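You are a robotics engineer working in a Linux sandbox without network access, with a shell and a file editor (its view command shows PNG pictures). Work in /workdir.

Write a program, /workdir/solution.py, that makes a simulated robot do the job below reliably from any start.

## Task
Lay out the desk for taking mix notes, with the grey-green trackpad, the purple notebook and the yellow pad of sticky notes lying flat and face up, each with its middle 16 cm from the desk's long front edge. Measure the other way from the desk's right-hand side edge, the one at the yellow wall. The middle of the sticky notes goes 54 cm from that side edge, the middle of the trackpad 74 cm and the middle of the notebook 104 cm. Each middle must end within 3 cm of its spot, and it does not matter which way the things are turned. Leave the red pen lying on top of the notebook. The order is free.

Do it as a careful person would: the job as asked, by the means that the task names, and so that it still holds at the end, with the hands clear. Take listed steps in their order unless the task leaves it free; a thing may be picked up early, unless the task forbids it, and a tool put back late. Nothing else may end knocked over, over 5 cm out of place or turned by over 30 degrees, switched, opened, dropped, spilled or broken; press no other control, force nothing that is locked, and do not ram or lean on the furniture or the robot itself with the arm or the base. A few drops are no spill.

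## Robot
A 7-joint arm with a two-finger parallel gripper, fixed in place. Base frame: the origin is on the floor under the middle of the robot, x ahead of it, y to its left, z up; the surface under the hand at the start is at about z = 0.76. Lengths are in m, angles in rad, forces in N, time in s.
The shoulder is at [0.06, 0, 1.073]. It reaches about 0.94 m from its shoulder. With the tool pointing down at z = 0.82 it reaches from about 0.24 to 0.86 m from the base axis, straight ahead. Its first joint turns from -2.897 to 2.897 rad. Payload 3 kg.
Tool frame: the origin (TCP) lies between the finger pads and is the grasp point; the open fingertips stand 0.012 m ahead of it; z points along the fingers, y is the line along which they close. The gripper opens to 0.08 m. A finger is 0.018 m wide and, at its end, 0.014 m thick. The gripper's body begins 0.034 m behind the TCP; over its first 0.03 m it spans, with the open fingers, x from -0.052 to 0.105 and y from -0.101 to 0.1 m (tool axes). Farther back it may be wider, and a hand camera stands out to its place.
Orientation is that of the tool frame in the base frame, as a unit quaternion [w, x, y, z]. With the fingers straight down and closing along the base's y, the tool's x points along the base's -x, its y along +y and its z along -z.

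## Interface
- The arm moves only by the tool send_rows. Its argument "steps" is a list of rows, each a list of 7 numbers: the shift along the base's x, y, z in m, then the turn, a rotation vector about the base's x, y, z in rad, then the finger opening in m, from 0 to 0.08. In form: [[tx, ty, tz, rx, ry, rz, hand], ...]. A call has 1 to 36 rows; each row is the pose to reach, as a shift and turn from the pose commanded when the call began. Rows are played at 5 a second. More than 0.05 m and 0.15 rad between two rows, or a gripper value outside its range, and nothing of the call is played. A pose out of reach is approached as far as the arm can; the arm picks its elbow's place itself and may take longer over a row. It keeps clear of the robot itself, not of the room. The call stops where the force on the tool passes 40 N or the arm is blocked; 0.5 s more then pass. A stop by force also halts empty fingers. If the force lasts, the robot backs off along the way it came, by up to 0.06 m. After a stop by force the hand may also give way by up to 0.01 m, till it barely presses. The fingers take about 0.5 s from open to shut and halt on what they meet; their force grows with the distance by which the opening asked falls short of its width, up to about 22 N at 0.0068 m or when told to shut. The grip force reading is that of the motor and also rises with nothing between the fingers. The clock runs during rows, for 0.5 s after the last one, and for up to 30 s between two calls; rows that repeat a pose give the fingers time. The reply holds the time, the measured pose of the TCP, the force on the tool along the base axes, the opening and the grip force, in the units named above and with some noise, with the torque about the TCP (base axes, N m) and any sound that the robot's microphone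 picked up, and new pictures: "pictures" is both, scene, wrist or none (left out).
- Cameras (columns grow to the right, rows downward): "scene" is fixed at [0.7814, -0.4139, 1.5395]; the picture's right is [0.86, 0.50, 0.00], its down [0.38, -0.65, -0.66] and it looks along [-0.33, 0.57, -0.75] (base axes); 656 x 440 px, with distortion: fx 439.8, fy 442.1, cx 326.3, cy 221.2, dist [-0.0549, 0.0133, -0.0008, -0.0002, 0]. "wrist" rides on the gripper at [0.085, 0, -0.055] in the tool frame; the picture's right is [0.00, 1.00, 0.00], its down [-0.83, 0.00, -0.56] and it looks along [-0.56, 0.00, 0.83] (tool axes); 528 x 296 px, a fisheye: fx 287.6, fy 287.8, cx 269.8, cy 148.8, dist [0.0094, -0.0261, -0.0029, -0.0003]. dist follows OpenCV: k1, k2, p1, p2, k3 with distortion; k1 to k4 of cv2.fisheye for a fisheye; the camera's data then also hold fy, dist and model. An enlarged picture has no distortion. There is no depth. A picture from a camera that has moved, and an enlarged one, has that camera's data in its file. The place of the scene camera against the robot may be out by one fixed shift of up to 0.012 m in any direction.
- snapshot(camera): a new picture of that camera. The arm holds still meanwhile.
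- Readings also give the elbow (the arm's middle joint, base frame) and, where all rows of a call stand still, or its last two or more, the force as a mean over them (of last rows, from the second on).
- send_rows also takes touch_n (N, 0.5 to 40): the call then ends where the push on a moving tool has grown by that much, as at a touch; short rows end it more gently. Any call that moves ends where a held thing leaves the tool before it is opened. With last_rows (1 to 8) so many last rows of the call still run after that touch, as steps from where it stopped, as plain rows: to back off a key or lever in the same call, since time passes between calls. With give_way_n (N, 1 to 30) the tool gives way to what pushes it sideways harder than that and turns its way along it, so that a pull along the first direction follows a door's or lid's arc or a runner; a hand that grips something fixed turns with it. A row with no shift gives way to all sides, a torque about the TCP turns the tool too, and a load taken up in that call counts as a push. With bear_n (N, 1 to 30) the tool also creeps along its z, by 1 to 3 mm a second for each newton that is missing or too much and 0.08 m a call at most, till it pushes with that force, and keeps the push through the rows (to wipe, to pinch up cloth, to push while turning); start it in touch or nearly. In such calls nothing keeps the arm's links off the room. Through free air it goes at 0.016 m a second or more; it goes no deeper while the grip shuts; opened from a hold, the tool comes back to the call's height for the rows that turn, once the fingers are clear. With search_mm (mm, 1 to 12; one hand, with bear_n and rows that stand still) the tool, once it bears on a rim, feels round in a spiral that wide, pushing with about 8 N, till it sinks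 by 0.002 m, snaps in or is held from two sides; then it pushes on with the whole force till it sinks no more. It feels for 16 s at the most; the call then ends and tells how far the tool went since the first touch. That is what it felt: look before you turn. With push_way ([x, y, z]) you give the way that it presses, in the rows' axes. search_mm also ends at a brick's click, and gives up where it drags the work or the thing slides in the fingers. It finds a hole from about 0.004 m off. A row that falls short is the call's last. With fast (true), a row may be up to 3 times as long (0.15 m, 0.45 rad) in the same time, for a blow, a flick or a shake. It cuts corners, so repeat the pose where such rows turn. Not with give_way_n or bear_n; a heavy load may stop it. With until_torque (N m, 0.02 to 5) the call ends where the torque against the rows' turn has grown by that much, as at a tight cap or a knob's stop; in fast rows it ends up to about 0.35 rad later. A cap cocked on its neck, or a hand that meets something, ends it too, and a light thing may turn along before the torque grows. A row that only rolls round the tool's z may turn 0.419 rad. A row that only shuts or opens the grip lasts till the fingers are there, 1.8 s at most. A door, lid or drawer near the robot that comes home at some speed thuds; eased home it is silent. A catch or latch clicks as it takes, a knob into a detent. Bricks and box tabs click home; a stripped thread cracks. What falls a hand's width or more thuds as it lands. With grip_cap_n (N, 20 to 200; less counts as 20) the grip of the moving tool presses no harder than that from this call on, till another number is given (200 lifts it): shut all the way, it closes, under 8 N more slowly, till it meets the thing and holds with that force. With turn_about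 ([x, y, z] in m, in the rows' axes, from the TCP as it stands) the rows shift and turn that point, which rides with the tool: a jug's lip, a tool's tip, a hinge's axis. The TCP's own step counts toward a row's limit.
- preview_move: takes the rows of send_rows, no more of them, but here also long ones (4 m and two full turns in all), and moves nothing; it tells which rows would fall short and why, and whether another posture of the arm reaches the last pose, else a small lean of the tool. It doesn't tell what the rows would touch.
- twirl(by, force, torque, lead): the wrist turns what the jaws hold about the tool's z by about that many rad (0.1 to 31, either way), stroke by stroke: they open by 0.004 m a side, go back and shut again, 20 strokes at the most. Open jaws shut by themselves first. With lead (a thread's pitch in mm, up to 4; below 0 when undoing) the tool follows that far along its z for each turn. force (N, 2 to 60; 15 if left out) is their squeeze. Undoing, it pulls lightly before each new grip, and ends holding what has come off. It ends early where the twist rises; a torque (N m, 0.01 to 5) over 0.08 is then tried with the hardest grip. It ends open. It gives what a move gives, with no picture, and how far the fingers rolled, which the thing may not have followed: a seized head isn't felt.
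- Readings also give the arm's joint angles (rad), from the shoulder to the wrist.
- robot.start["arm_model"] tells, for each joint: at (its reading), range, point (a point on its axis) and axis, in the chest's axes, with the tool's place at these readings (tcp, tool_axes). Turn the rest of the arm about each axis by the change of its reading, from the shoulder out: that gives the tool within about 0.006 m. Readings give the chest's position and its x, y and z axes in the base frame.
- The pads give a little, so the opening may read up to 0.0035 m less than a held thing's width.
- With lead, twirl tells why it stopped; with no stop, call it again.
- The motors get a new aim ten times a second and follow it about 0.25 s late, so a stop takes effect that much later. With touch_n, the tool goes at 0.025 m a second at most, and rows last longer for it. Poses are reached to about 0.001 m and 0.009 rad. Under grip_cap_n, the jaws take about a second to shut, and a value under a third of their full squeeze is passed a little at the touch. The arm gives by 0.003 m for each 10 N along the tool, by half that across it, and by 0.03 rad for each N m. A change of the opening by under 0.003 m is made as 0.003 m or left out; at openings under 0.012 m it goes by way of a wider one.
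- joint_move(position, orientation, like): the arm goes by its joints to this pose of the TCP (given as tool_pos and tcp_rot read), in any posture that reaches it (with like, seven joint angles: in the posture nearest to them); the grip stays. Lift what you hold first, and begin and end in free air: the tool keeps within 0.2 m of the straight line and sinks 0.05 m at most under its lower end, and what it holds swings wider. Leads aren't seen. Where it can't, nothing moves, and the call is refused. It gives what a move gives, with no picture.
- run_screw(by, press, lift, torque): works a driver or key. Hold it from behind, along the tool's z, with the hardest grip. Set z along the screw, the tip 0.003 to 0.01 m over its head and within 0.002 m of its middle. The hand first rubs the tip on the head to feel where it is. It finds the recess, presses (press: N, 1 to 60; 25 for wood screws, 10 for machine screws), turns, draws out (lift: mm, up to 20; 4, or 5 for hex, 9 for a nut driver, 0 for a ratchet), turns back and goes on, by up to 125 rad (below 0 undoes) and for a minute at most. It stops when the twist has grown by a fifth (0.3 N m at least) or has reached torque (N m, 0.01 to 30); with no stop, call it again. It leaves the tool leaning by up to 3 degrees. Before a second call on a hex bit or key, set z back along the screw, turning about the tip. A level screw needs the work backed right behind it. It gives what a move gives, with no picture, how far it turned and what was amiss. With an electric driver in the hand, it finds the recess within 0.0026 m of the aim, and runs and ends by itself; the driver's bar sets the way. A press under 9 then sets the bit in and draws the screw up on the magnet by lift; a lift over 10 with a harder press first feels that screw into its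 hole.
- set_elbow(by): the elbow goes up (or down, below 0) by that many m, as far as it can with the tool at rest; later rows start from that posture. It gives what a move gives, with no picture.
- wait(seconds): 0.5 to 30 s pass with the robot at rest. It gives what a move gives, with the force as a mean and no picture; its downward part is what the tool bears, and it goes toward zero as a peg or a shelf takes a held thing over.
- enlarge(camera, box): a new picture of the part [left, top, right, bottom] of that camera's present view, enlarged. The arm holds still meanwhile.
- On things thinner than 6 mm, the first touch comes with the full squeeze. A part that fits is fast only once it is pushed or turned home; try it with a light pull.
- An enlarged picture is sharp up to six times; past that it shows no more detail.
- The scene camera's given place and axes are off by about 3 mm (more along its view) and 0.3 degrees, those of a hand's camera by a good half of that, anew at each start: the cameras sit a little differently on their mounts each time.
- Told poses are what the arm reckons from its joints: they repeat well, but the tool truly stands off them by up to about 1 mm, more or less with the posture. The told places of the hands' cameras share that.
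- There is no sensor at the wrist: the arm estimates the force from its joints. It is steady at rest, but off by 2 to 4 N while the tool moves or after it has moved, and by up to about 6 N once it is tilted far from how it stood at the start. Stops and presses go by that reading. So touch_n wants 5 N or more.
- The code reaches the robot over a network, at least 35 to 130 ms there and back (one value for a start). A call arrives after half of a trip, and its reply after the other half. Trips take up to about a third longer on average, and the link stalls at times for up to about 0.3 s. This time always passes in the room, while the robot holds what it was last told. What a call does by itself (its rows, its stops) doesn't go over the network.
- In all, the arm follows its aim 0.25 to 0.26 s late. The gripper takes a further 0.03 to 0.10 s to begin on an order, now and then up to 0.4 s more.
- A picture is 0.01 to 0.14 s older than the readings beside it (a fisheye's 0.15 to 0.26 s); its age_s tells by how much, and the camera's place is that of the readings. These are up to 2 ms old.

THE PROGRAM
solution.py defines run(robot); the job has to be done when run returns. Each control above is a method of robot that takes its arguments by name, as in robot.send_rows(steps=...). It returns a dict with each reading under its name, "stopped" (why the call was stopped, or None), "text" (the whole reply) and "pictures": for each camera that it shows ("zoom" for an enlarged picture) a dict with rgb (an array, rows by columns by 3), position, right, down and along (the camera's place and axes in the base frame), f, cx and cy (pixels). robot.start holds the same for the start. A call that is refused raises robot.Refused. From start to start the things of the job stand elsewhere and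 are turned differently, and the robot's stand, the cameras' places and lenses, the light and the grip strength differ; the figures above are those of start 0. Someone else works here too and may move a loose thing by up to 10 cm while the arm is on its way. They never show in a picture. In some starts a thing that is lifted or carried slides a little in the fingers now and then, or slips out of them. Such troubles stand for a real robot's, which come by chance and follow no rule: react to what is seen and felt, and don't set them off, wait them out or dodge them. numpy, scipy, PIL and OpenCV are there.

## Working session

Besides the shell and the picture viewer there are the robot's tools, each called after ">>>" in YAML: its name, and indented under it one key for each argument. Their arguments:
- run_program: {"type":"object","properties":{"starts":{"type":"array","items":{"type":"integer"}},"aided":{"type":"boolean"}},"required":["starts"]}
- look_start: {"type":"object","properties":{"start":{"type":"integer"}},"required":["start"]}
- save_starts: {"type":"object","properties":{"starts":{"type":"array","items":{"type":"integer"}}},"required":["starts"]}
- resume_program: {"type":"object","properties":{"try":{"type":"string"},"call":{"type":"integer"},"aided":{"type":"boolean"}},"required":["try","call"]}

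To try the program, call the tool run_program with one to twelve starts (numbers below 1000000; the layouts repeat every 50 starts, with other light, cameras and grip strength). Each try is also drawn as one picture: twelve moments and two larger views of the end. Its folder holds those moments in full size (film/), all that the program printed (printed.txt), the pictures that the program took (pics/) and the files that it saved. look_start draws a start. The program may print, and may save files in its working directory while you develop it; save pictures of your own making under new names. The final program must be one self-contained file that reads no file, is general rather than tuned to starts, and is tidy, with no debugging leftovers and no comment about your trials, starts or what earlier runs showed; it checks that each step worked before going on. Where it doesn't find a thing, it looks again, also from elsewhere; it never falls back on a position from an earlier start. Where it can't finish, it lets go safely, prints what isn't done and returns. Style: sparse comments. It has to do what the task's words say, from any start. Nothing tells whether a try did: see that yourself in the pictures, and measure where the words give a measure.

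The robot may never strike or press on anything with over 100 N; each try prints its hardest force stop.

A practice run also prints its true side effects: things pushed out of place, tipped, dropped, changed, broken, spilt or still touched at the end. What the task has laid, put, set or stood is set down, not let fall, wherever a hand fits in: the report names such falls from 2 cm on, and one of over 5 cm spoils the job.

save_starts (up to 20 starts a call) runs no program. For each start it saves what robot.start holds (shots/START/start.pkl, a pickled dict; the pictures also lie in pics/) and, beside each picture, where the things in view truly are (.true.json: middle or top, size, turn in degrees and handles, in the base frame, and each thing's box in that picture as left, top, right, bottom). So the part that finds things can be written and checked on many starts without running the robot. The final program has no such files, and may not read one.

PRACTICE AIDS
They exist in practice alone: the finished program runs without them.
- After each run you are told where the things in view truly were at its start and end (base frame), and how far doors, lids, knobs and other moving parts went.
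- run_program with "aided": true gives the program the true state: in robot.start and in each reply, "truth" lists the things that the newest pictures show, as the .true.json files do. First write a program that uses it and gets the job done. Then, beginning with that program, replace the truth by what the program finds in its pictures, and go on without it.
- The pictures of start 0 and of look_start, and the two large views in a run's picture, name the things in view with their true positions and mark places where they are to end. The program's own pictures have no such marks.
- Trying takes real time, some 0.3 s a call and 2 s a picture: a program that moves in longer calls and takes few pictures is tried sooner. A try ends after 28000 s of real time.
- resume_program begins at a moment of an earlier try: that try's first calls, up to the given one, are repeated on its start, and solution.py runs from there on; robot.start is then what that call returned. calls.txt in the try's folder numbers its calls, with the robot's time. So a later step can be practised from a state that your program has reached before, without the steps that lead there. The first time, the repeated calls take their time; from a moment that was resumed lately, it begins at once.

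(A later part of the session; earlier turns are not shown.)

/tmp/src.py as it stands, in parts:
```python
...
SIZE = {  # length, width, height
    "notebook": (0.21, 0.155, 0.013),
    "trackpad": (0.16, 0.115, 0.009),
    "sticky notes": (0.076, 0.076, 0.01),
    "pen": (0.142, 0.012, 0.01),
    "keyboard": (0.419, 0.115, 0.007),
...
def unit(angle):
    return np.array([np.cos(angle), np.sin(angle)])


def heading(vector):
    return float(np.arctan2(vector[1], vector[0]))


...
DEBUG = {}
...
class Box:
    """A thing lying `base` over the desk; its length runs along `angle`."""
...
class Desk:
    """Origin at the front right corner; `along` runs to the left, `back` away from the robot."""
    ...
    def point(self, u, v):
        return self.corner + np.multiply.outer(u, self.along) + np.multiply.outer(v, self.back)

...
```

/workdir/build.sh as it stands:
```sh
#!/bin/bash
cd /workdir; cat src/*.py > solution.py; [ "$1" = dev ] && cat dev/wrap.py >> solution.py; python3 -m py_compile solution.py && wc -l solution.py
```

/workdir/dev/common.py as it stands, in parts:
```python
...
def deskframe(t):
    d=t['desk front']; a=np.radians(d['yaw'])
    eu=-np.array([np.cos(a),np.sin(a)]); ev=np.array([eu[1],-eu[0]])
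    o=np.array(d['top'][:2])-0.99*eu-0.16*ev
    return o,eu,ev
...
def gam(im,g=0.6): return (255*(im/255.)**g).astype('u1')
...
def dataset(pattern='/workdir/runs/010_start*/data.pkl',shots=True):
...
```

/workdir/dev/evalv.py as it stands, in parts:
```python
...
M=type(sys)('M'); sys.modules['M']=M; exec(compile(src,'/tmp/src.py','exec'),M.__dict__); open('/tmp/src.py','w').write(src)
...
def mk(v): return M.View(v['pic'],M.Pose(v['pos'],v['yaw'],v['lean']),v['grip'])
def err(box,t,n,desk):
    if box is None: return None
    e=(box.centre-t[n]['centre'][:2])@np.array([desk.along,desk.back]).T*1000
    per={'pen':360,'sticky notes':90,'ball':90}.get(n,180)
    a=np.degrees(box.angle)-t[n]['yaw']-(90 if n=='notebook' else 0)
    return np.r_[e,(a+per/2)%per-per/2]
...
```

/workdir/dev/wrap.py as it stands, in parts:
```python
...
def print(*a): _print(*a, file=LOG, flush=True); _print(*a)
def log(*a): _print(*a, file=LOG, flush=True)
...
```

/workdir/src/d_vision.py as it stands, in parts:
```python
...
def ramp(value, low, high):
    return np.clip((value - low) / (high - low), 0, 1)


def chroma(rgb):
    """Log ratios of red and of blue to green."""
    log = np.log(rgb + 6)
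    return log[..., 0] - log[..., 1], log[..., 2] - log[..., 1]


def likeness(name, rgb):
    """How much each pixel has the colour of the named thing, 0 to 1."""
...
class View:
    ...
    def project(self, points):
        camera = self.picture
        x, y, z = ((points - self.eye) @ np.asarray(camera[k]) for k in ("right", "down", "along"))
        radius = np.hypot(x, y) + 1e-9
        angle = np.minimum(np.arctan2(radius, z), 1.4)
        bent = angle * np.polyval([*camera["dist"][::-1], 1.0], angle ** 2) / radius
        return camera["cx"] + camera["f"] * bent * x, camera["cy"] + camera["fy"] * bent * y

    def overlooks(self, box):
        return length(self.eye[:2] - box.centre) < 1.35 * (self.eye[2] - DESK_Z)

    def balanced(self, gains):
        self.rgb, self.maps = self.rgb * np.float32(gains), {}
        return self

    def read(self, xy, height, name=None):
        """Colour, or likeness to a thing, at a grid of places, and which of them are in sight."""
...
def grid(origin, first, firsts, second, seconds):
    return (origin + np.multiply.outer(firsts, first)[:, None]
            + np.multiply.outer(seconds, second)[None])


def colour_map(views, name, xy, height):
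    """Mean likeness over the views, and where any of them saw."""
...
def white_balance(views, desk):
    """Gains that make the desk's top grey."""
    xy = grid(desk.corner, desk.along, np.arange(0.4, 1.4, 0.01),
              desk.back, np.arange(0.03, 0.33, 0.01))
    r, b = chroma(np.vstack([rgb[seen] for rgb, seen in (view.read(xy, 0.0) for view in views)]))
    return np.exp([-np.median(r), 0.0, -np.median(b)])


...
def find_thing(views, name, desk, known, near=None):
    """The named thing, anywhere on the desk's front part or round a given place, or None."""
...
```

```bash
cd /workdir/dev && cat > reg.py <<'E'
from evalv import *
import sys
from multiprocessing import Pool
names=sys.argv[1].split(',')
def one(f):
    vs=dataset(f,shots=False); t=vs[0]['truth']; o,eu,ev=deskframe(t); desk=M.Desk(o,ev)
    g=M.white_balance([mk(v) for v in vs[:3]],desk); out=[]
    sv=[v for v in vs if v['tag']=='survey'][:5]
    for n in names:
        b=M.find_thing([mk(v).balanced(g) for v in sv],n,desk,{}); out.append((n,'survey',vs[0]['s'],0,M.DEBUG[n],err(b,sv[-1]['truth'],n,desk)))
        for v in vs:
            if v['tag']==n and n in v['truth']:
                t=v['truth']; W=mk(v).balanced(g)
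                if not W.overlooks(M.Box(np.array(t[n]['centre'][:2]),0,M.SIZE[n])): continue
                known={'notebook':M.Box(np.array(t['notebook']['centre'][:2]),np.radians(t['notebook']['yaw']+90),M.SIZE['notebook'])} if n=='pen' else {}
                b=M.find_thing([W],n,desk,known,np.array(t[n]['centre'][:2])); out.append((n,'look',v['s'],v['i'],M.DEBUG[n],err(b,t,n,desk)))
    return out
fs=sorted(glob.glob('/workdir/runs/010_start*/data.pkl')+glob.glob('/workdir/runs/01[5-9]_start*/data.pkl')+glob.glob('/workdir/runs/0[2-9]*_start*/data.pkl'))
R=[x for o in Pool(2).map(one,fs) for x in o]
for n in names:
  for k in('survey','look'):
    r=[x for x in R if x[:2]==(n,k)]; E=np.array([x[5] for x in r if x[5] is not None])
    print(n,k,len(r),'fail',[(x[2],x[3],round(x[4],2)) for x in r if x[5] is None],'low',[(x[2],x[3],round(x[4],2)) for x in sorted(r,key=lambda x:x[4])[:5]],'mean',E.mean(0),'sd',E.std(0),'max',abs(E).max(0))
E
python3 reg.py "notebook,sticky notes"
```

```text
notebook survey 37 fail [(11, 0, 0.36), (23, 0, 0.17), (9, 0, 0.14), (23, 0, 0.51), (9, 0, 0.48), (26, 0, 0.3), (59, 0, 0.47), (11, 0, 0.36)] low [(9, 0, 0.14), (23, 0, 0.17), (26, 0, 0.3), (11, 0, 0.36), (11, 0, 0.36)] mean [-4.6  1.4 -0.7] sd [2.6 3.9 1.2] max [ 8.7 11.   4.7]
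notebook look 146 fail [] low [(8, 34, 0.77), (18, 31, 0.77), (8, 18, 0.78), (18, 22, 0.78), (1, 28, 0.8)] mean [-4.7  1.3  0.5] sd [1.6 1.6 0.4] max [8.5 5.2 1.4]
sticky notes survey 37 fail [] low [(6, 0, 1.03), (2, 0, 1.05), (12, 0, 1.1), (20, 0, 1.11), (20, 0, 1.12)] mean [-1.9 -1.6  0.1] sd [1.7 1.5 0.5] max [5.4 4.6 1.2]
sticky notes look 101 fail [] low [(23, 29, 1.26), (23, 16, 1.26), (15, 21, 1.27), (15, 19, 1.27), (10, 35, 1.28)] mean [-1.2 -1.7  0. ] sd [1.3 1.1 0.4] max [4.3 5.  1. ]
```

```bash
cd /workdir && ./build.sh dev
```

```text
1111 solution.py
```

>>> run_program:
  starts: [56,21,22,25,27,28]
  aided: true

```text
start 56: the program ran to its end; ended at 193 s after 123 calls; force stops 0; side effects: none; picture: runs/025_start56/film.png
truly, at the start (base frame, m): trackpad middle [0.591, -0.395, 0.765], turned -134.0 degrees; desk front top [0.629, -0.177, 0.76], turned -135.0 degrees; notebook middle [0.839, -0.064, 0.766], turned -135.0 degrees; pen middle [0.704, -0.255, 0.765], turned 145.0 degrees; sticky notes middle [0.369, -0.557, 0.765], turned 134.0 degrees; cassette middle [0.078, -0.615, 0.766], turned -128.0 degrees; cassette middle [0.156, -0.707, 0.766], turned -147.0 degrees; tape rewind key middle [-0.049, -0.697, 0.81], slid to -0.0 (shut 0.0, open 0.003); menu click button middle [0.446, -0.629, 0.776], slid to -0.0 (shut 0.0, open 0.001); main click button middle [0.487, -0.583, 0.776], slid to -0.0 (shut 0.0, open 0.001); trackball ball middle [0.501, -0.635, 0.795], turned -135.0 degrees; cassette lid middle [-0.014, -0.795, 0.815], turned to 0.3 degrees (shut 0.0, open 100.0); trackball middle [0.495, -0.634, 0.776], turned -133.0 degrees
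truly, at the end (base frame, m): trackpad middle [0.455, -0.359, 0.765], turned -136.0 degrees; desk front top [0.629, -0.177, 0.76], turned -135.0 degrees; notebook middle [0.667, -0.142, 0.766], turned -135.0 degrees; pen middle [0.667, -0.146, 0.778], turned 136.0 degrees; sticky notes middle [0.312, -0.494, 0.765], turned 134.0 degrees; menu click button middle [0.446, -0.629, 0.776], slid to -0.0 (shut 0.0, open 0.001); main click button middle [0.487, -0.583, 0.776], slid to -0.0 (shut 0.0, open 0.001); trackpad click plate middle [0.454, -0.357, 0.768], slid to -0.0 (shut 0.0, open 0.001); trackball ball middle [0.501, -0.635, 0.795], turned -135.0 degrees; trackball middle [0.495, -0.634, 0.776], turned -133.0 degrees; cassette middle [0.156, -0.707, 0.766], turned -147.0 degrees; cassette middle [0.078, -0.615, 0.766], turned -128.0 degrees; backup drive middle [0.23, -0.831, 0.765], turned -127.0 degrees; keypad enter key middle [0.672, -0.442, 0.767], slid to -0.0 (shut 0.0, open 0.001); treble b key middle [0.677, -0.656, 0.817], turned to -0.0 degrees (shut 0.0, open 3.0); highest c key middle [0.669, -0.677, 0.817], turned to -0.0 degrees (shut 0.0, open 3.0)
truly, parts that move: tape rewind key slides from 0 (shut) to 3 (open) mm: -0 at the start, -0 to -0 on the way, -0 at the end; menu click button slides from 0 (shut) to 1 (open) mm: -0 at the start, -0 to -0 on the way, -0 at the end; main click button slides from 0 (shut) to 1 (open) mm: -0 at the start, -0 to -0 on the way, -0 at the end; cassette lid turns from 0 (shut) to 100 (open) degrees: 0.3 at the start, 0.3 to 0.3 on the way, 0.3 at the end; copy button slides from 0 (shut) to 2 (open) mm: -0 at the start, -0 to -0 on the way, -0 at the end; tape play key slides from 0 (shut) to 3 (open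) mm: -0 at the start, -0 to -0 on the way, -0 at the end; tape eject key turns from 0 (shut) to 12 (open) degrees: -0 at the start, -0 to -0 on the way, -0 at the end; tape stop key slides from 0 (shut) to 3 (open) mm: -0 at the start, -0 to -0 on the way, -0 at the end
The desk is laid out.

start 21: the program ran to its end; ended at 18 s after 14 calls; force stops 0; side effects: none; picture: runs/025_start21/film.png
truly, at the start (base frame, m): trackpad middle [0.645, 0.145, 0.765], turned -89.0 degrees; desk front top [0.52, 0.32, 0.76], turned -90.0 degrees; notebook middle [0.515, 0.606, 0.766], turned -90.0 degrees; pen middle [0.436, 0.307, 0.765], turned -180.0 degrees; sticky notes middle [0.61, -0.18, 0.765], turned -90.0 degrees; main click button middle [0.707, -0.067, 0.776], slid to -0.0 (shut 0.0, open 0.001); menu click button middle [0.71, -0.129, 0.776], slid to -0.0 (shut 0.0, open 0.001); trackball ball middle [0.753, -0.095, 0.795], turned -90.0 degrees; cassette middle [0.44, -0.38, 0.766], turned -83.0 degrees; trackpad click plate middle [0.643, 0.144, 0.768], slid to -0.0 (shut 0.0, open 0.001); trackball middle [0.748, -0.098, 0.776], turned -88.0 degrees; cassette middle [0.56, -0.39, 0.766], turned -102.0 degrees
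truly, at the end (base frame, m): trackpad middle [0.645, 0.145, 0.765], turned -89.0 degrees; desk front top [0.52, 0.32, 0.76], turned -90.0 degrees; notebook middle [0.515, 0.606, 0.766], turned -90.0 degrees; pen middle [0.436, 0.307, 0.765], turned -180.0 degrees; sticky notes middle [0.61, -0.18, 0.765], turned -90.0 degrees
truly, parts that move: main click button slides from 0 (shut) to 1 (open) mm: -0 at the start, -0 to -0 on the way, -0 at the end; menu click button slides from 0 (shut) to 1 (open) mm: -0 at the start, -0 to -0 on the way, -0 at the end; trackpad click plate slides from 0 (shut) to 1 (open) mm: -0 at the start, -0 to -0 on the way, -0 at the end
Stopped: the desk's front edge was not found.
Not in place: notebook, pen, sticky notes, trackpad.

start 22: the program ran to its end; ended at 209 s after 135 calls; force stops 0; side effects: none; picture: runs/025_start22/film.png
truly, at the start (base frame, m): trackpad middle [0.597, 0.297, 0.765], turned -90.0 degrees; desk front top [0.47, 0.42, 0.76], turned -90.0 degrees; notebook middle [0.512, 0.634, 0.766], turned -90.0 degrees; pen middle [0.358, 0.371, 0.765], turned -158.0 degrees; sticky notes middle [0.539, -0.078, 0.765], turned -128.0 degrees; trackpad click plate middle [0.595, 0.297, 0.768], slid to -0.0 (shut 0.0, open 0.001); keypad full-stop key middle [0.688, 0.281, 0.767], slid to -0.0 (shut 0.0, open 0.001); keypad enter key middle [0.688, 0.262, 0.767], slid to -0.0 (shut 0.0, open 0.001); keypad zero key middle [0.688, 0.308, 0.767], slid to -0.0 (shut 0.0, open 0.001); right arrow key middle [0.687, 0.34, 0.767], slid to -0.0 (shut 0.0, open 0.001); down arrow key middle [0.687, 0.358, 0.767], slid to -0.0 (shut 0.0, open 0.001); keypad three key middle [0.706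, 0.281, 0.767], slid to -0.0 (shut 0.0, open 0.001); keypad tab key middle [0.706, 0.263, 0.767], slid to -0.0 (shut 0.0, open 0.001); keypad two key middle [0.706, 0.299, 0.767], slid to -0.0 (shut 0.0, open 0.001); keypad one key middle [0.706, 0.317, 0.767], slid to -0.0 (shut 0.0, open 0.001); left arrow key middle [0.687, 0.376, 0.767], slid to -0.0 (shut 0.0, open 0.001)
truly, at the end (base frame, m): trackpad middle [0.476, 0.168, 0.765], turned -88.0 degrees; desk front top [0.47, 0.42, 0.76], turned -90.0 degrees; notebook middle [0.473, 0.47, 0.766], turned -90.0 degrees; pen middle [0.475, 0.468, 0.778], turned -179.0 degrees; sticky notes middle [0.471, -0.029, 0.765], turned -128.0 degrees; menu click button middle [0.66, -0.029, 0.776], slid to -0.0 (shut 0.0, open 0.001); main click button middle [0.657, 0.033, 0.776], slid to -0.0 (shut 0.0, open 0.001); trackpad click plate middle [0.474, 0.168, 0.768], slid to -0.0 (shut 0.0, open 0.001); trackball ball middle [0.703, 0.005, 0.795], turned -90.0 degrees; trackball middle [0.698, 0.002, 0.776], turned -88.0 degrees; cassette middle [0.51, -0.29, 0.766], turned -102.0 degrees; cassette middle [0.39, -0.28, 0.766], turned -83.0 degrees; backup drive middle [0.65, -0.325, 0.765], turned -82.0 degrees; keypad enter key middle [0.688, 0.262, 0.767], slid to -0.0 (shut 0.0, open 0.001); treble b key middle [0.843, 0.115, 0.817], turned to -0.0 degrees (shut 0.0, open 3.0); highest c key middle [0.852, 0.094, 0.817], turned to -0.0 degrees (shut 0.0, open 3.0)
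truly, parts that move: trackpad click plate slides from 0 (shut) to 1 (open) mm: -0 at the start, -0 to -0 on the way, -0 at the end; keypad full-stop key slides from 0 (shut) to 1 (open) mm: -0 at the start, -0 to -0 on the way, -0 at the end; keypad enter key slides from 0 (shut) to 1 (open) mm: -0 at the start, -0 to -0 on the way, -0 at the end; keypad zero key slides from 0 (shut) to 1 (open) mm: -0 at the start, -0 to -0 on the way, -0 at the end; right arrow key slides from 0 (shut) to 1 (open) mm: -0 at the start, -0 to -0 on the way, -0 at the end; down arrow key slides from 0 (shut) to 1 (open) mm: -0 at the start, -0 to -0 on the way, -0 at the end; keypad three key slides from 0 (shut) to 1 (open) mm: -0 at the start, -0 to -0 on the way, -0 at the end; keypad tab key slides from 0 (shut) to 1 (open) mm: -0 at the start, -0 to -0 on the way, -0 at the end
Notebook: the notebook is not where it was seen.
The desk is laid out.

start 25: the program ran to its end; ended at 226 s after 131 calls; force stops 0; side effects: none; picture: runs/025_start25/film.png
truly, at the start (base frame, m): trackpad middle [0.788, 0.115, 0.765], turned -90.0 degrees; desk front top [0.52, 0.37, 0.76], turned -90.0 degrees; notebook middle [0.586, 0.669, 0.766], turned -90.0 degrees; pen middle [0.534, 0.186, 0.765], turned -11.0 degrees; sticky notes middle [0.595, -0.062, 0.765], turned -7.0 degrees; main click button middle [0.707, -0.017, 0.776], slid to -0.0 (shut 0.0, open 0.001); menu click button middle [0.71, -0.079, 0.776], slid to -0.0 (shut 0.0, open 0.001); trackball ball middle [0.753, -0.045, 0.795], turned -90.0 degrees; trackball middle [0.748, -0.048, 0.776], turned -88.0 degrees; cassette middle [0.44, -0.33, 0.766], turned -83.0 degrees; cassette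 middle [0.56, -0.34, 0.766], turned -102.0 degrees; trackpad click plate middle [0.786, 0.115, 0.768], slid to -0.0 (shut 0.0, open 0.001); keypad enter key middle [0.738, 0.212, 0.767], slid to -0.0 (shut 0.0, open 0.001); keypad tab key middle [0.756, 0.213, 0.767], slid to -0.0 (shut 0.0, open 0.001); keypad full-stop key middle [0.738, 0.231, 0.767], slid to -0.0 (shut 0.0, open 0.001); keypad equals key middle [0.775, 0.213, 0.768], slid to -0.0 (shut 0.0, open 0.001)
truly, at the end (base frame, m): trackpad middle [0.52, 0.12, 0.765], turned -109.0 degrees; desk front top [0.52, 0.37, 0.76], turned -90.0 degrees; notebook middle [0.519, 0.421, 0.766], turned -90.0 degrees; pen middle [0.518, 0.415, 0.778], turned 0.0 degrees; sticky notes middle [0.518, -0.08, 0.765], turned -7.0 degrees; menu click button middle [0.71, -0.079, 0.776], slid to -0.0 (shut 0.0, open 0.001); main click button middle [0.707, -0.017, 0.776], slid to -0.0 (shut 0.0, open 0.001); trackpad click plate middle [0.518, 0.12, 0.768], slid to -0.0 (shut 0.0, open 0.001); trackball ball middle [0.753, -0.045, 0.795], turned -90.0 degrees; trackball middle [0.748, -0.048, 0.776], turned -88.0 degrees; cassette middle [0.44, -0.33, 0.766], turned -83.0 degrees; cassette middle [0.56, -0.34, 0.766], turned -102.0 degrees; backup drive middle [0.7, -0.375, 0.765], turned -82.0 degrees; treble b key middle [0.893, 0.065, 0.817], turned to -0.0 degrees (shut 0.0, open 3.0); highest c key middle [0.902, 0.044, 0.817], turned to -0.0 degrees (shut 0.0, open 3.0); treble a key middle [0.892, 0.089, 0.817], turned to -0.0 degrees (shut 0.0, open 3.0)
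truly, parts that move: main click button slides from 0 (shut) to 1 (open) mm: -0 at the start, -0 to -0 on the way, -0 at the end; menu click button slides from 0 (shut) to 1 (open) mm: -0 at the start, -0 to -0 on the way, -0 at the end; trackpad click plate slides from 0 (shut) to 1 (open) mm: -0 at the start, -0 to -0 on the way, -0 at the end; keypad enter key slides from 0 (shut) to 1 (open) mm: -0 at the start, -0 to -0 on the way, -0 at the end; keypad tab key slides from 0 (shut) to 1 (open) mm: -0 at the start, -0 to -0 on the way, -0 at the end; keypad full-stop key slides from 0 (shut) to 1 (open) mm: -0 at the start, -0 to -0 on the way, -0 at the end; keypad equals key slides from 0 (shut) to 1 (open) mm: -0 at the start, -0 to -0 on the way, -0 at the end; tape rewind key slides from 0 (shut) to 3 (open) mm: -0 at the start, -0 to -0 on the way, -0 at the end
The desk is laid out.

start 27: the program ran to its end; ended at 195 s after 119 calls; force stops 0; side effects: none; picture: runs/025_start27/film.png
truly, at the start (base frame, m): trackpad middle [0.597, 0.161, 0.765], turned -90.0 degrees; desk front top [0.47, 0.37, 0.76], turned -90.0 degrees; notebook middle [0.545, 0.467, 0.766], turned -90.0 degrees; pen middle [0.484, 0.133, 0.765], turned 95.0 degrees; sticky notes middle [0.477, -0.154, 0.765], turned -132.0 degrees
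truly, at the end (base frame, m): trackpad middle [0.474, 0.127, 0.765], turned -90.0 degrees; desk front top [0.47, 0.37, 0.76], turned -90.0 degrees; notebook middle [0.468, 0.43, 0.766], turned -90.0 degrees; pen middle [0.472, 0.428, 0.778], turned -180.0 degrees; sticky notes middle [0.473, -0.068, 0.765], turned -131.0 degrees; menu click button middle [0.66, -0.079, 0.776], slid to -0.0 (shut 0.0, open 0.001); main click button middle [0.657, -0.017, 0.776], slid to -0.0 (shut 0.0, open 0.001); trackpad click plate middle [0.472, 0.127, 0.768], slid to -0.0 (shut 0.0, open 0.001); trackball ball middle [0.703, -0.045, 0.795], turned -90.0 degrees; trackball middle [0.698, -0.048, 0.776], turned -88.0 degrees; cassette middle [0.51, -0.34, 0.766], turned -102.0 degrees; cassette middle [0.39, -0.33, 0.766], turned -83.0 degrees; keypad enter key middle [0.688, 0.212, 0.767], slid to -0.0 (shut 0.0, open 0.001); backup drive middle [0.65, -0.375, 0.765], turned -82.0 degrees; keypad tab key middle [0.706, 0.213, 0.767], slid to -0.0 (shut 0.0, open 0.001); treble b key middle [0.843, 0.065, 0.817], turned to -0.0 degrees (shut 0.0, open 3.0)
truly, parts that move: cassette lid turns from 0 (shut) to 100 (open) degrees: 0.3 at the start, 0.3 to 0.3 on the way, 0.3 at the end; menu click button slides from 0 (shut) to 1 (open) mm: -0 at the start, -0 to -0 on the way, -0 at the end; tape rewind key slides from 0 (shut) to 3 (open) mm: -0 at the start, -0 to -0 on the way, -0 at the end; treble d key turns from 0 (shut) to 3 (open) degrees: -0 at the start, -0 to -0 on the way, -0 at the end; treble c key turns from 0 (shut) to 3 (open) degrees: -0 at the start, -0 to -0 on the way, -0 at the end; treble e key turns from 0 (shut) to 3 (open) degrees: -0 at the start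, -0 to -0 on the way, -0 at the end; alto b key turns from 0 (shut) to 3 (open) degrees: -0 at the start, -0 to -0 on the way, -0 at the end; treble f key turns from 0 (shut) to 3 (open) degrees: -0 at the start, -0 to -0 on the way, -0 at the end
Notebook: the notebook is not where it was seen.
The desk is laid out.

start 28: the program ran to its end; ended at 218 s after 131 calls; force stops 0; side effects: none; picture: runs/025_start28/film.png
truly, at the start (base frame, m): trackpad middle [0.738, 0.165, 0.765], turned -90.0 degrees; desk front top [0.47, 0.42, 0.76], turned -90.0 degrees; notebook middle [0.533, 0.617, 0.766], turned -90.0 degrees; pen middle [0.369, 0.333, 0.765], turned -37.0 degrees; sticky notes middle [0.541, -0.098, 0.765], turned -162.0 degrees; second control key middle [0.686, 0.403, 0.767], slid to -0.0 (shut 0.0, open 0.001); menu key middle [0.686, 0.428, 0.767], slid to -0.0 (shut 0.0, open 0.001); left arrow key middle [0.687, 0.376, 0.767], slid to -0.0 (shut 0.0, open 0.001); down arrow key middle [0.687, 0.358, 0.767], slid to -0.0 (shut 0.0, open 0.001); second alt key middle [0.686, 0.451, 0.767], slid to -0.0 (shut 0.0, open 0.001); right arrow key middle [0.687, 0.34, 0.767], slid to -0.0 (shut 0.0, open 0.001); keypad zero key middle [0.688, 0.308, 0.767], slid to -0.0 (shut 0.0, open 0.001); second shift key middle [0.704, 0.415, 0.767], slid to -0.0 (shut 0.0, open 0.001); slash key middle [0.704, 0.449, 0.767], slid to -0.0 (shut 0.0, open 0.001); up arrow key middle [0.705, 0.358, 0.767], slid to -0.0 (shut 0.0, open 0.001); full-stop key middle [0.704, 0.467, 0.767], slid to -0.0 (shut 0.0, open 0.001)
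truly, at the end (base frame, m): trackpad middle [0.471, 0.173, 0.765], turned -112.0 degrees; desk front top [0.47, 0.42, 0.76], turned -90.0 degrees; notebook middle [0.47, 0.472, 0.766], turned -90.0 degrees; pen middle [0.47, 0.468, 0.778], turned 1.0 degrees; sticky notes middle [0.47, -0.027, 0.765], turned -162.0 degrees; menu click button middle [0.66, -0.029, 0.776], slid to -0.0 (shut 0.0, open 0.001); main click button middle [0.657, 0.033, 0.776], slid to -0.0 (shut 0.0, open 0.001); trackpad click plate middle [0.469, 0.173, 0.768], slid to -0.0 (shut 0.0, open 0.001); trackball ball middle [0.703, 0.005, 0.795], turned -90.0 degrees; trackball middle [0.698, 0.002, 0.776], turned -88.0 degrees; cassette middle [0.51, -0.29, 0.766], turned -102.0 degrees; cassette middle [0.39, -0.28, 0.766], turned -83.0 degrees; backup drive middle [0.65, -0.325, 0.765], turned -82.0 degrees; treble b key middle [0.843, 0.115, 0.817], turned to -0.0 degrees (shut 0.0, open 3.0); highest c key middle [0.852, 0.094, 0.817], turned to -0.0 degrees (shut 0.0, open 3.0); treble a key middle [0.842, 0.139, 0.817], turned to -0.0 degrees (shut 0.0, open 3.0)
truly, parts that move: second control key slides from 0 (shut) to 1 (open) mm: -0 at the start, -0 to -0 on the way, -0 at the end; menu key slides from 0 (shut) to 1 (open) mm: -0 at the start, -0 to -0 on the way, -0 at the end; left arrow key slides from 0 (shut) to 1 (open) mm: -0 at the start, -0 to -0 on the way, -0 at the end; down arrow key slides from 0 (shut) to 1 (open) mm: -0 at the start, -0 to -0 on the way, -0 at the end; second alt key slides from 0 (shut) to 1 (open) mm: -0 at the start, -0 to -0 on the way, -0 at the end; right arrow key slides from 0 (shut) to 1 (open) mm: -0 at the start, -0 to -0 on the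 way, -0 at the end; keypad zero key slides from 0 (shut) to 1 (open) mm: -0 at the start, -0 to -0 on the way, -0 at the end; second shift key slides from 0 (shut) to 1 (open) mm: -0 at the start, -0 to -0 on the way, -0 at the end
The desk is laid out.
```

```bash
cd /workdir/dev && python3 brief.py 025; cat > fe.py <<'E'
from evalv import *
import sys
vs=dataset(sys.argv[1],shots=False); t=vs[0]['truth']
o,eu,ev=deskframe(t); desk=M.Desk(o,ev)
rows=[]
for v in vs[:int(sys.argv[2])]:
    W=mk(v); L=M.likeness('floor',W.rgb); r,b=M.chroma(W.rgb)
    im=gam(v['pic']['rgb']).copy()
    x,y=W.project(np.c_[desk.point(np.arange(0,2,.04),0.),np.full(50,.76)])
    for a,c in zip(x,y): cv2.circle(im,(int(a),int(c)),1,(255,0,0),-1)
    rows.append(np.hstack([im,np.dstack([L*255]*3).astype('u1'),np.dstack([np.clip((0.5*r-b+.3)/.9,0,1)*255]*3).astype('u1')]))
cv2.imwrite('/workdir/pics/fe.png',np.vstack(rows)[...,::-1])
E
python3 fe.py /workdir/runs/025_start21/data.pkl 4
```

```text
== 025_start21  {} kb [] []
      Stopped: the desk's front edge was not found.
      Not in place: notebook, pen, sticky notes, trackpad.
== 025_start22 dr:no ca:pe dr:st pu:tr dr:no dr:no pu:tr pu:tr {'no': 0.86, 'tr': 0.9, 'st': 1.13, 'pe': 1.07, 'ke': 0.8, 'ba': 1.04} kb [('1.029 0.419', '1')] [('1.034 0.419', '1')]
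      MOVED? notebook v31 z0.010 true shift 0.004467265625326228
      Notebook: the notebook is not where it was seen.
      The desk is laid out.
== 025_start25 dr:no ca:pe dr:st pr:tr pu:tr pu:tr pu:tr pu:tr {'no': 0.82, 'tr': 1.1, 'st': 1.22, 'pe': 1.25, 'ke': 0.86, 'ba': 1.04} kb [('1.029 0.422', '1')] [('1.054 0.424', '-1')]
      The desk is laid out.
== 025_start27 dr:no dr:no ca:pe dr:st pu:tr pu:tr pu:tr {'no': 0.83, 'tr': 0.91, 'st': 1.2, 'pe': 1.17, 'ke': 0.78, 'ba': 1.06} kb [('1.024 0.421', '1')] [('1.024 0.419', '1')]
      desk [ 0.314 -0.612] [1.    0.001] err [array([9., 3.]), array([9., 2.])] synth 0.4795 views 5
      MOVED? notebook v8 z0.034 true shift 0.003724432384009393
      Notebook: the notebook is not where it was seen.
      The desk is laid out.
== 025_start28 dr:no ca:pe dr:st pr:tr pu:tr pu:tr pu:tr pu:tr {'no': 0.9, 'tr': 0.97, 'st': 1.18, 'pe': 1.25, 'ke': 0.86, 'ba': 1.07} kb [('1.031 0.421', '1')] [('1.055 0.422', '-1')]
      The desk is laid out.
== 025_start56 dr:no ca:pe dr:no dr:st pu:tr pu:tr pu:tr {'no': 0.82, 'tr': 1.14, 'st': 1.18, 'pe': 1.21, 'ke': 0.85, 'ba': 0.91} kb [('1.029 0.42 ', '1')] [('1.029 0.42 ', '1')]
      The desk is laid out.
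```

View /workdir/pics/fe.png

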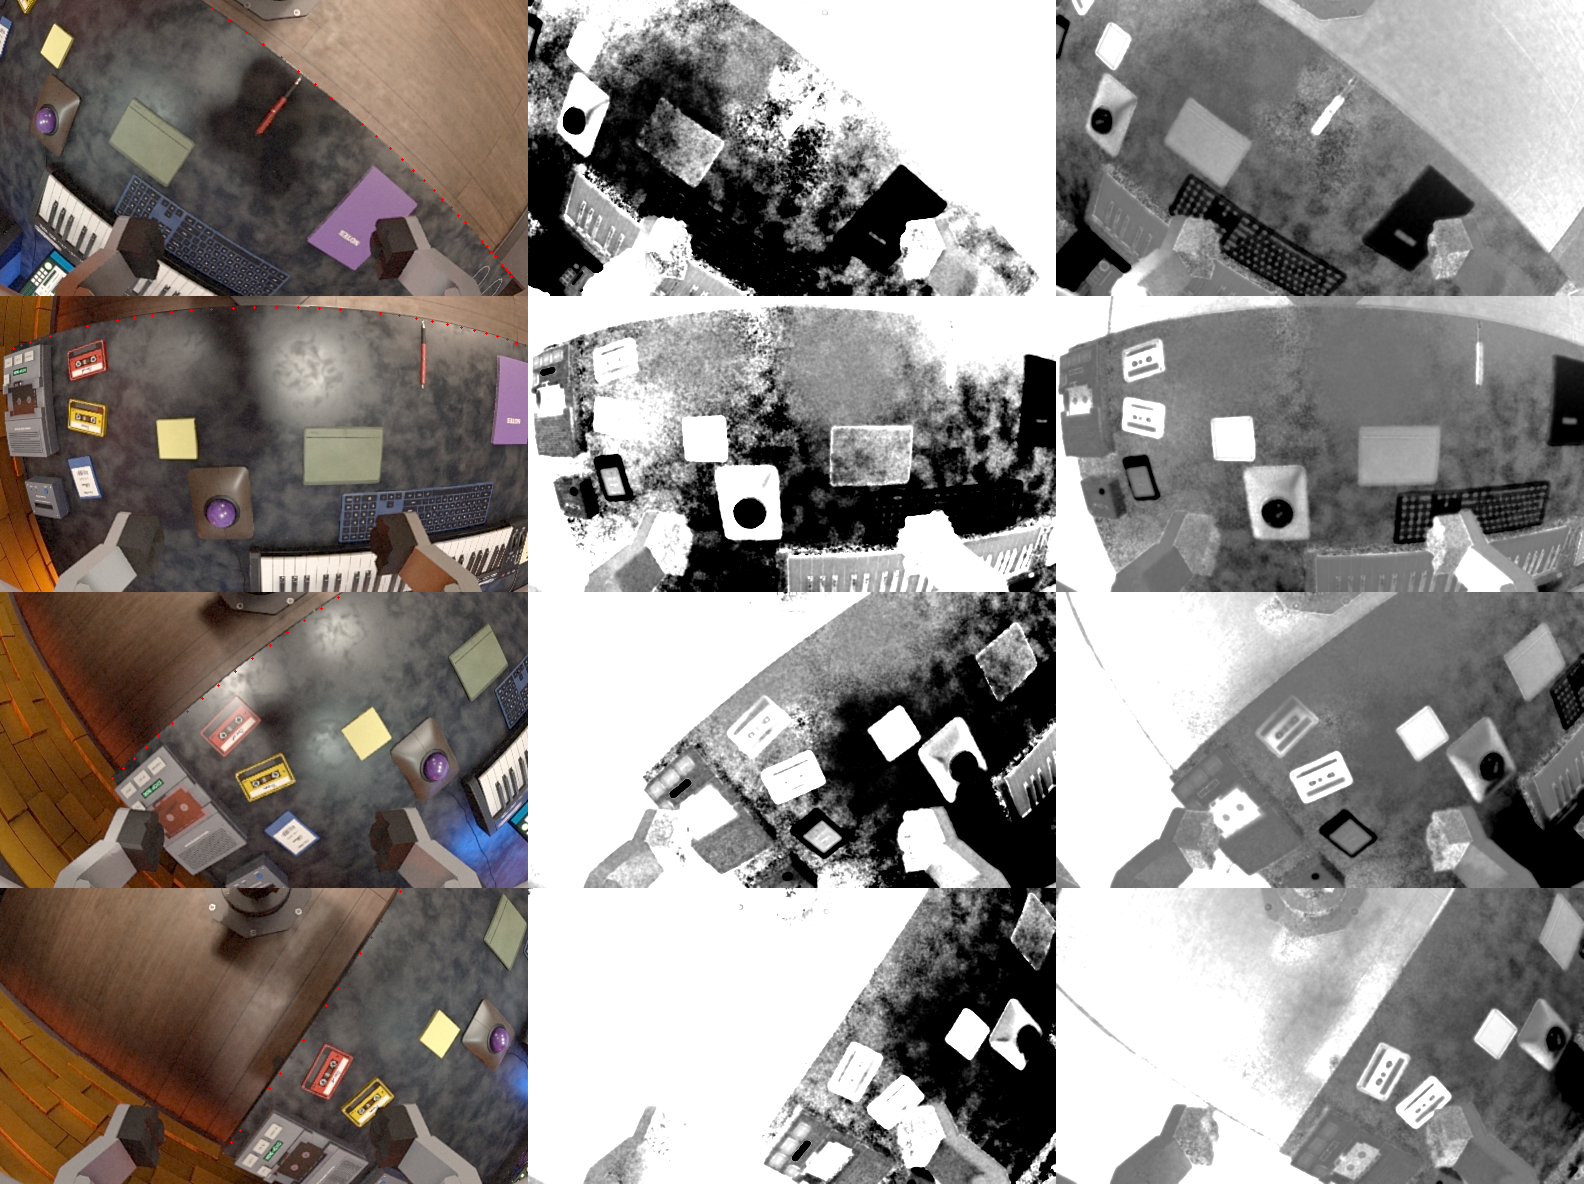

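```bash
cd /workdir/dev && cat > cast.py <<'E'
from evalv import *
np.set_printoptions(precision=2,suppress=True,linewidth=200)
fs=sorted(glob.glob('/workdir/runs/010_start*/data.pkl')+glob.glob('/workdir/runs/01[5-9]_start*/data.pkl')+glob.glob('/workdir/runs/0[2-9]*_start*/data.pkl'))
seen=set()
for f in fs:
    s=f.split('start')[1].split('/')[0]
    if s in seen: continue
    seen.add(s)
    vs=dataset(f,shots=False); t=vs[0]['truth']; o,eu,ev=deskframe(t); desk=M.Desk(o,ev)
    V=[mk(v) for v in vs[:4]]; g=M.white_balance(V[:3],desk)
    def st(us,vv,W):
        xy=M.grid(o,eu,us,ev,vv); r,b=M.chroma(np.vstack([c[k] for c,k in (w.read(xy,0.) for w in W)])); return r,b
    r,b=st(np.arange(.3,1.4,.01),np.arange(.01,.1,.01),V[:3]); d=np.percentile(.5*r-b,[10,50,90])
    r,b=st(np.arange(.3,1.4,.01),np.arange(-.12,-.03,.01),V[:3]); fl=np.percentile(.5*r-b,[10,50,90])
    V=[w.balanced(g) for w in V]
    r,b=st(np.arange(-.06,-.015,.005),np.arange(.05,.5,.01),V[2:]); w=np.r_[np.percentile(r,[10,50]),np.percentile(b,[50,90])]
    r,b=st(np.arange(.015,.04,.005),np.arange(.33,.6,.01),V[2:]); w2=np.r_[np.percentile(r,[50,90]),np.percentile(b,[10,50])]
    print(s,'log gains',np.log(g)[[0,2]],'desk',d,'floor',fl,'wall',w,'desk by wall',w2)
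E
python3 cast.py
```

```text
0 log gains [ 0.12 -0.1 ] desk [-0.16 -0.11 -0.02] floor [0.02 0.16 0.27] wall [ 0.32  0.76 -0.52 -0.12] desk by wall [ 0.16  0.34 -0.01  0.02]
11 log gains [ 0.1  -0.09] desk [-0.17 -0.11  0.15] floor [0.02 0.17 0.25] wall [ 0.53  0.87 -0.67 -0.27] desk by wall [ 0.21  0.42 -0.11 -0.07]
18 log gains [ 0.01 -0.07] desk [-0.1  -0.03  0.06] floor [0.2  0.25 0.34] wall [ 0.06  0.73 -0.84 -0.01] desk by wall [ 0.11  0.33 -0.05  0.03]
20 log gains [ 0.03 -0.07] desk [-0.11 -0.02  0.17] floor [0.19 0.33 0.55] wall [ 0.2   0.83 -0.61 -0.12] desk by wall [ 0.3   0.99 -0.23 -0.08]
23 log gains [-0.01 -0.03] desk [-0.03  0.02  0.07] floor [0.21 0.28 0.38] wall [ 0.53  0.8  -0.55 -0.05] desk by wall [ 0.15  0.43 -0.01  0.08]
6 log gains [ 0.02 -0.06] desk [-0.11 -0.03  0.09] floor [0.2  0.26 0.42] wall [ 0.52  0.84 -0.75 -0.23] desk by wall [ 0.25  0.58 -0.12 -0.03]
8 log gains [ 0.05 -0.07] desk [-0.11 -0.05  0.1 ] floor [0.15 0.39 0.56] wall [ 0.19  0.84 -0.84 -0.12] desk by wall [ 0.26  0.72 -0.1  -0.04]
9 log gains [ 0.05 -0.07] desk [-0.11 -0.04  0.04] floor [0.15 0.2  0.31] wall [ 0.34  0.79 -0.36 -0.04] desk by wall [ 0.17  0.31 -0.07 -0.  ]
2 log gains [ 0.08 -0.09] desk [-0.14 -0.1   0.18] floor [0.13 0.22 0.38] wall [ 0.25  0.88 -0.71 -0.18] desk by wall [ 0.29  0.5  -0.16 -0.09]
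10 log gains [0.05 0.08] desk [0.06 0.09 0.15] floor [0.25 0.34 0.46] wall [ 0.39  0.81 -0.65 -0.08] desk by wall [ 0.24  0.65 -0.08  0.01]
4 log gains [0.   0.01] desk [-0.    0.04  0.14] floor [0.23 0.31 0.45] wall [ 0.24  0.78 -0.85 -0.08] desk by wall [ 0.23  0.57 -0.08  0.02]
24 log gains [ 0.05 -0.1 ] desk [-0.15 -0.08  0.02] floor [0.06 0.18 0.28] wall [ 0.21  0.77 -0.62 -0.09] desk by wall [ 0.14  0.32 -0.04 -0.01]
26 log gains [-0.04  0.04] desk [0.05 0.09 0.15] floor [0.23 0.35 0.48] wall [ 0.11  0.8  -0.49  0.01] desk by wall [ 0.13  0.37 -0.03  0.06]
59 log gains [ 0.02 -0.09] desk [-0.11 -0.04  0.02] floor [0.15 0.22 0.3 ] wall [ 0.49  0.8  -0.69 -0.06] desk by wall [ 0.23  0.51 -0.08  0.  ]
60 log gains [ 0.01 -0.04] desk [-0.02  0.01  0.11] floor [0.21 0.29 0.41] wall [ 0.44  0.84 -0.56 -0.07] desk by wall [ 0.23  0.43 -0.03  0.02]
1 log gains [ 0.05 -0.04] desk [-0.06 -0.02  0.03] floor [0.09 0.23 0.35] wall [ 0.37  0.8  -0.6  -0.16] desk by wall [ 0.18  0.42 -0.03  0.02]
3 log gains [-0.02 -0.05] desk [-0.02  0.02  0.08] floor [0.2  0.29 0.37] wall [ 0.47  0.8  -0.73 -0.09] desk by wall [ 0.13  0.47 -0.02  0.06]
5 log gains [ 0.12 -0.15] desk [-0.23 -0.15 -0.01] floor [0.02 0.13 0.25] wall [ 0.33  0.85 -0.56 -0.14] desk by wall [ 0.17  0.37 -0.08 -0.01]
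7 log gains [ 0.04 -0.03] desk [-0.06 -0.01  0.04] floor [0.16 0.21 0.31] wall [ 0.62  0.78 -0.98 -0.4 ] desk by wall [0.15 0.44 0.02 0.05]
12 log gains [ 0.02 -0.13] desk [-0.18 -0.09  0.02] floor [0.17 0.23 0.29] wall [ 0.12  0.79 -0.55 -0.11] desk by wall [ 0.13  0.33 -0.09 -0.04]
13 log gains [ 0.02 -0.  ] desk [-0.03  0.02  0.07] floor [0.2  0.26 0.38] wall [ 0.29  0.85 -0.63 -0.09] desk by wall [ 0.17  0.38 -0.03  0.05]
14 log gains [ 0.09 -0.09] desk [-0.38 -0.11  0.16] floor [0.09 0.18 0.26] wall [ 0.27  0.86 -0.66 -0.19] desk by wall [ 0.21  0.4  -0.12 -0.08]
15 log gains [ 0.08 -0.06] desk [-0.17 -0.07  0.09] floor [0.15 0.21 0.3 ] wall [ 0.33  0.81 -0.64 -0.16] desk by wall [ 0.18  0.35 -0.08 -0.04]
16 log gains [ 0.   -0.05] desk [-0.04 -0.    0.06] floor [0.15 0.24 0.34] wall [ 0.58  0.86 -0.78 -0.08] desk by wall [ 0.31  0.84 -0.1   0.  ]
17 log gains [ 0.03 -0.06] desk [-0.08 -0.01  0.05] floor [0.17 0.26 0.4 ] wall [ 0.33  0.82 -0.77 -0.08] desk by wall [ 0.16  0.46 -0.02  0.05]
19 log gains [0.   0.01] desk [0.01 0.06 0.13] floor [0.25 0.33 0.49] wall [ 0.15  0.77 -0.59 -0.02] desk by wall [ 0.15  0.4  -0.08  0.04]
21 log gains [-0.07  0.05] desk [0.08 0.12 0.21] floor [0.32 0.41 0.53] wall [ 0.5   0.75 -0.7  -0.2 ] desk by wall [ 0.16  0.2  -0.04  0.02]
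22 log gains [-0.03  0.02] desk [0.03 0.07 0.12] floor [0.24 0.3  0.42] wall [ 0.28  0.81 -0.34 -0.  ] desk by wall [ 0.18  0.42 -0.06  0.05]
25 log gains [ 0.04 -0.06] desk [-0.07 -0.03  0.04] floor [0.13 0.22 0.33] wall [ 0.23  0.7  -0.77 -0.08] desk by wall [ 0.12  0.37 -0.04  0.04]
27 log gains [ 0.07 -0.11] desk [-0.18 -0.09  0.05] floor [0.09 0.14 0.24] wall [ 0.41  0.86 -0.86 -0.26] desk by wall [ 0.19  0.5  -0.08 -0.03]
28 log gains [ 0.   -0.04] desk [-0.05  0.02  0.1 ] floor [0.21 0.27 0.38] wall [ 0.42  0.83 -0.43 -0.05] desk by wall [ 0.19  0.39 -0.09  0.  ]
56 log gains [-0.01 -0.11] desk [-0.13 -0.04  0.01] floor [0.17 0.24 0.39] wall [ 0.21  0.81 -0.66 -0.05] desk by wall [ 0.12  0.35 -0.07  0.03]
```

```bash
cd /workdir/dev && cat > fe2.py <<'E'
from evalv import *
from scipy import ndimage
np.set_printoptions(precision=2,suppress=True,linewidth=200)
fs=sorted(glob.glob('/workdir/runs/010_start*/data.pkl')+glob.glob('/workdir/runs/01[5-9]_start*/data.pkl')+glob.glob('/workdir/runs/0[2-9]*_start*/data.pkl'))
done=set()
for f in fs:
    s=f.split('start')[1].split('/')[0]
    if s in done: continue
    done.add(s)
    vs=dataset(f,shots=False); t=vs[0]['truth']; o,eu,ev=deskframe(t)
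    V=[mk(v) for v in vs[:3]]
    for w in V: r,b=M.chroma(w.rgb); w.maps['w']=np.clip(.5*r-b,-.3,.6)
    span=np.arange(-0.9,0.9,0.006); xy=M.grid(np.zeros(2),M.unit(0),span[span>-.1],M.unit(np.pi/2),span)
    warm,seen=M.colour_map(V,'w',xy,0.)
    A=np.radians(np.arange(-75,75.1,1.)); off=(np.arange(151)+.5)*.006
    near=(abs(A-M.heading(ev))[:,None]<.15)&(abs(off[None]-((o+0.75*eu)@np.array([np.cos(A),np.sin(A)]))[:,None])<.1)
    near|=(abs(A-M.heading(ev))[:,None]<.1)&(abs(off[None]-o@ev)<.08)
    out=s
    s2=ndimage.minimum_filter(seen,9)
    sl=np.stack([ndimage.gaussian_filter(warm,2,order=k)[s2] for k in((1,0),(0,1))],-1); sl/=np.maximum(np.linalg.norm(sl,axis=1,keepdims=True),.04)
    S=np.array([np.bincount(np.clip(xy[s2]@M.unit(a)/.006,0,150).astype(int),-sl@M.unit(a),151) for a in A]); S=ndimage.uniform_filter1d(S,3,axis=1); S[:,:30]=0; S[:,125:]=0
    i,j=np.unravel_index(S.argmax(),S.shape); out+=f' grad err {np.degrees(A[i]-M.heading(ev)):.1f} {1000*(off[j]-o@ev):.0f} {S.max():.0f} vs {S[~near].max():.0f}'
    lv=np.percentile(warm[seen],35); s2=seen&(M.colour_map(V,'wall',xy,0.)[0]<.3); votes=M.ramp(warm-lv,.06,.22)[s2]-.5
    S=np.array([ndimage.correlate1d(np.bincount(np.clip(xy[s2]@M.unit(a)/.006,0,150).astype(int),votes,151),np.r_[np.ones(16),-np.ones(16)]) for a in A]); S[:,:30]=0; S[:,125:]=0
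    i,j=np.unravel_index(S.argmax(),S.shape); out+=f' | band lv {lv:.2f} err {np.degrees(A[i]-M.heading(ev)):.1f} {1000*(off[j]-.003-o@ev):.0f} {S.max():.0f} vs {S[~near].max():.0f}'
    print(out)
E
python3 fe2.py
```

```text
0 grad err -0.0 3 235 vs 74 | band lv -0.09 err -0.0 6 2734 vs 1440
11 grad err -0.0 3 217 vs 75 | band lv -0.03 err -0.0 -0 1790 vs 1379
18 grad err 0.0 9 190 vs 68 | band lv -0.03 err 1.0 6 2483 vs 1778
20 grad err -0.0 -11 228 vs 69 | band lv 0.02 err -0.0 -2 2619 vs 1336
23 grad err -0.0 5 174 vs 86 | band lv -0.01 err -0.0 2 2746 vs 1469
6 grad err 0.0 -11 224 vs 74 | band lv 0.03 err 1.0 -2 2584 vs 1753
8 grad err -0.0 9 188 vs 76 | band lv -0.03 err -0.0 0 2130 vs 1105
9 grad err -0.0 5 171 vs 73 | band lv -0.03 err -0.0 2 2535 vs 1417
2 grad err -0.0 1 220 vs 80 | band lv 0.05 err -0.0 -2 2159 vs 1041
10 grad err -0.0 1 197 vs 87 | band lv 0.11 err -0.0 4 2742 vs 1330
4 grad err -0.0 1 213 vs 108 | band lv 0.09 err -0.0 4 2794 vs 1369
24 grad err -0.0 3 232 vs 75 | band lv -0.05 err -0.0 6 2596 vs 1430
26 grad err -0.0 9 236 vs 109 | band lv 0.08 err -0.0 12 2724 vs 1383
59 grad err -0.0 5 174 vs 72 | band lv -0.04 err -0.0 2 2597 vs 1459
60 grad err -0.0 7 203 vs 88 | band lv 0.05 err -0.0 4 2870 vs 1421
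1 grad err -0.0 9 228 vs 75 | band lv -0.00 err -0.0 6 2641 vs 1402
3 grad err -0.0 3 219 vs 76 | band lv 0.01 err -0.0 -0 2697 vs 1407
5 grad err -0.0 3 228 vs 74 | band lv -0.10 err -0.0 -0 2546 vs 1442
7 grad err -0.0 5 182 vs 75 | band lv -0.03 err -0.0 8 2713 vs 1486
12 grad err 1.0 11 117 vs 85 | band lv -0.05 err 1.0 8 2202 vs 1796
13 grad err -0.0 5 183 vs 96 | band lv 0.01 err -0.0 2 2789 vs 1562
14 grad err -0.0 9 224 vs 81 | band lv -0.02 err -0.0 -0 1797 vs 1400
15 grad err -0.0 5 175 vs 83 | band lv -0.04 err -0.0 8 2381 vs 1436
16 grad err 1.0 3 211 vs 91 | band lv 0.03 err -0.0 -0 2467 vs 1336
17 grad err -0.0 1 213 vs 89 | band lv -0.02 err -0.0 4 3065 vs 1478
19 grad err -0.0 1 215 vs 93 | band lv 0.06 err -0.0 4 3000 vs 1454
21 grad err -0.0 3 235 vs 98 | band lv 0.11 err -0.0 -0 2680 vs 1392
22 grad err -0.0 11 165 vs 90 | band lv 0.06 err -0.0 8 2640 vs 1374
25 grad err -0.0 3 229 vs 88 | band lv -0.03 err -0.0 6 2794 vs 1473
27 grad err -0.0 5 166 vs 80 | band lv -0.08 err -0.0 8 2251 vs 1471
28 grad err -0.0 5 166 vs 74 | band lv 0.02 err -0.0 2 2568 vs 1420
56 grad err 1.0 7 209 vs 76 | band lv -0.04 err 0.0 4 2908 vs 1826
```

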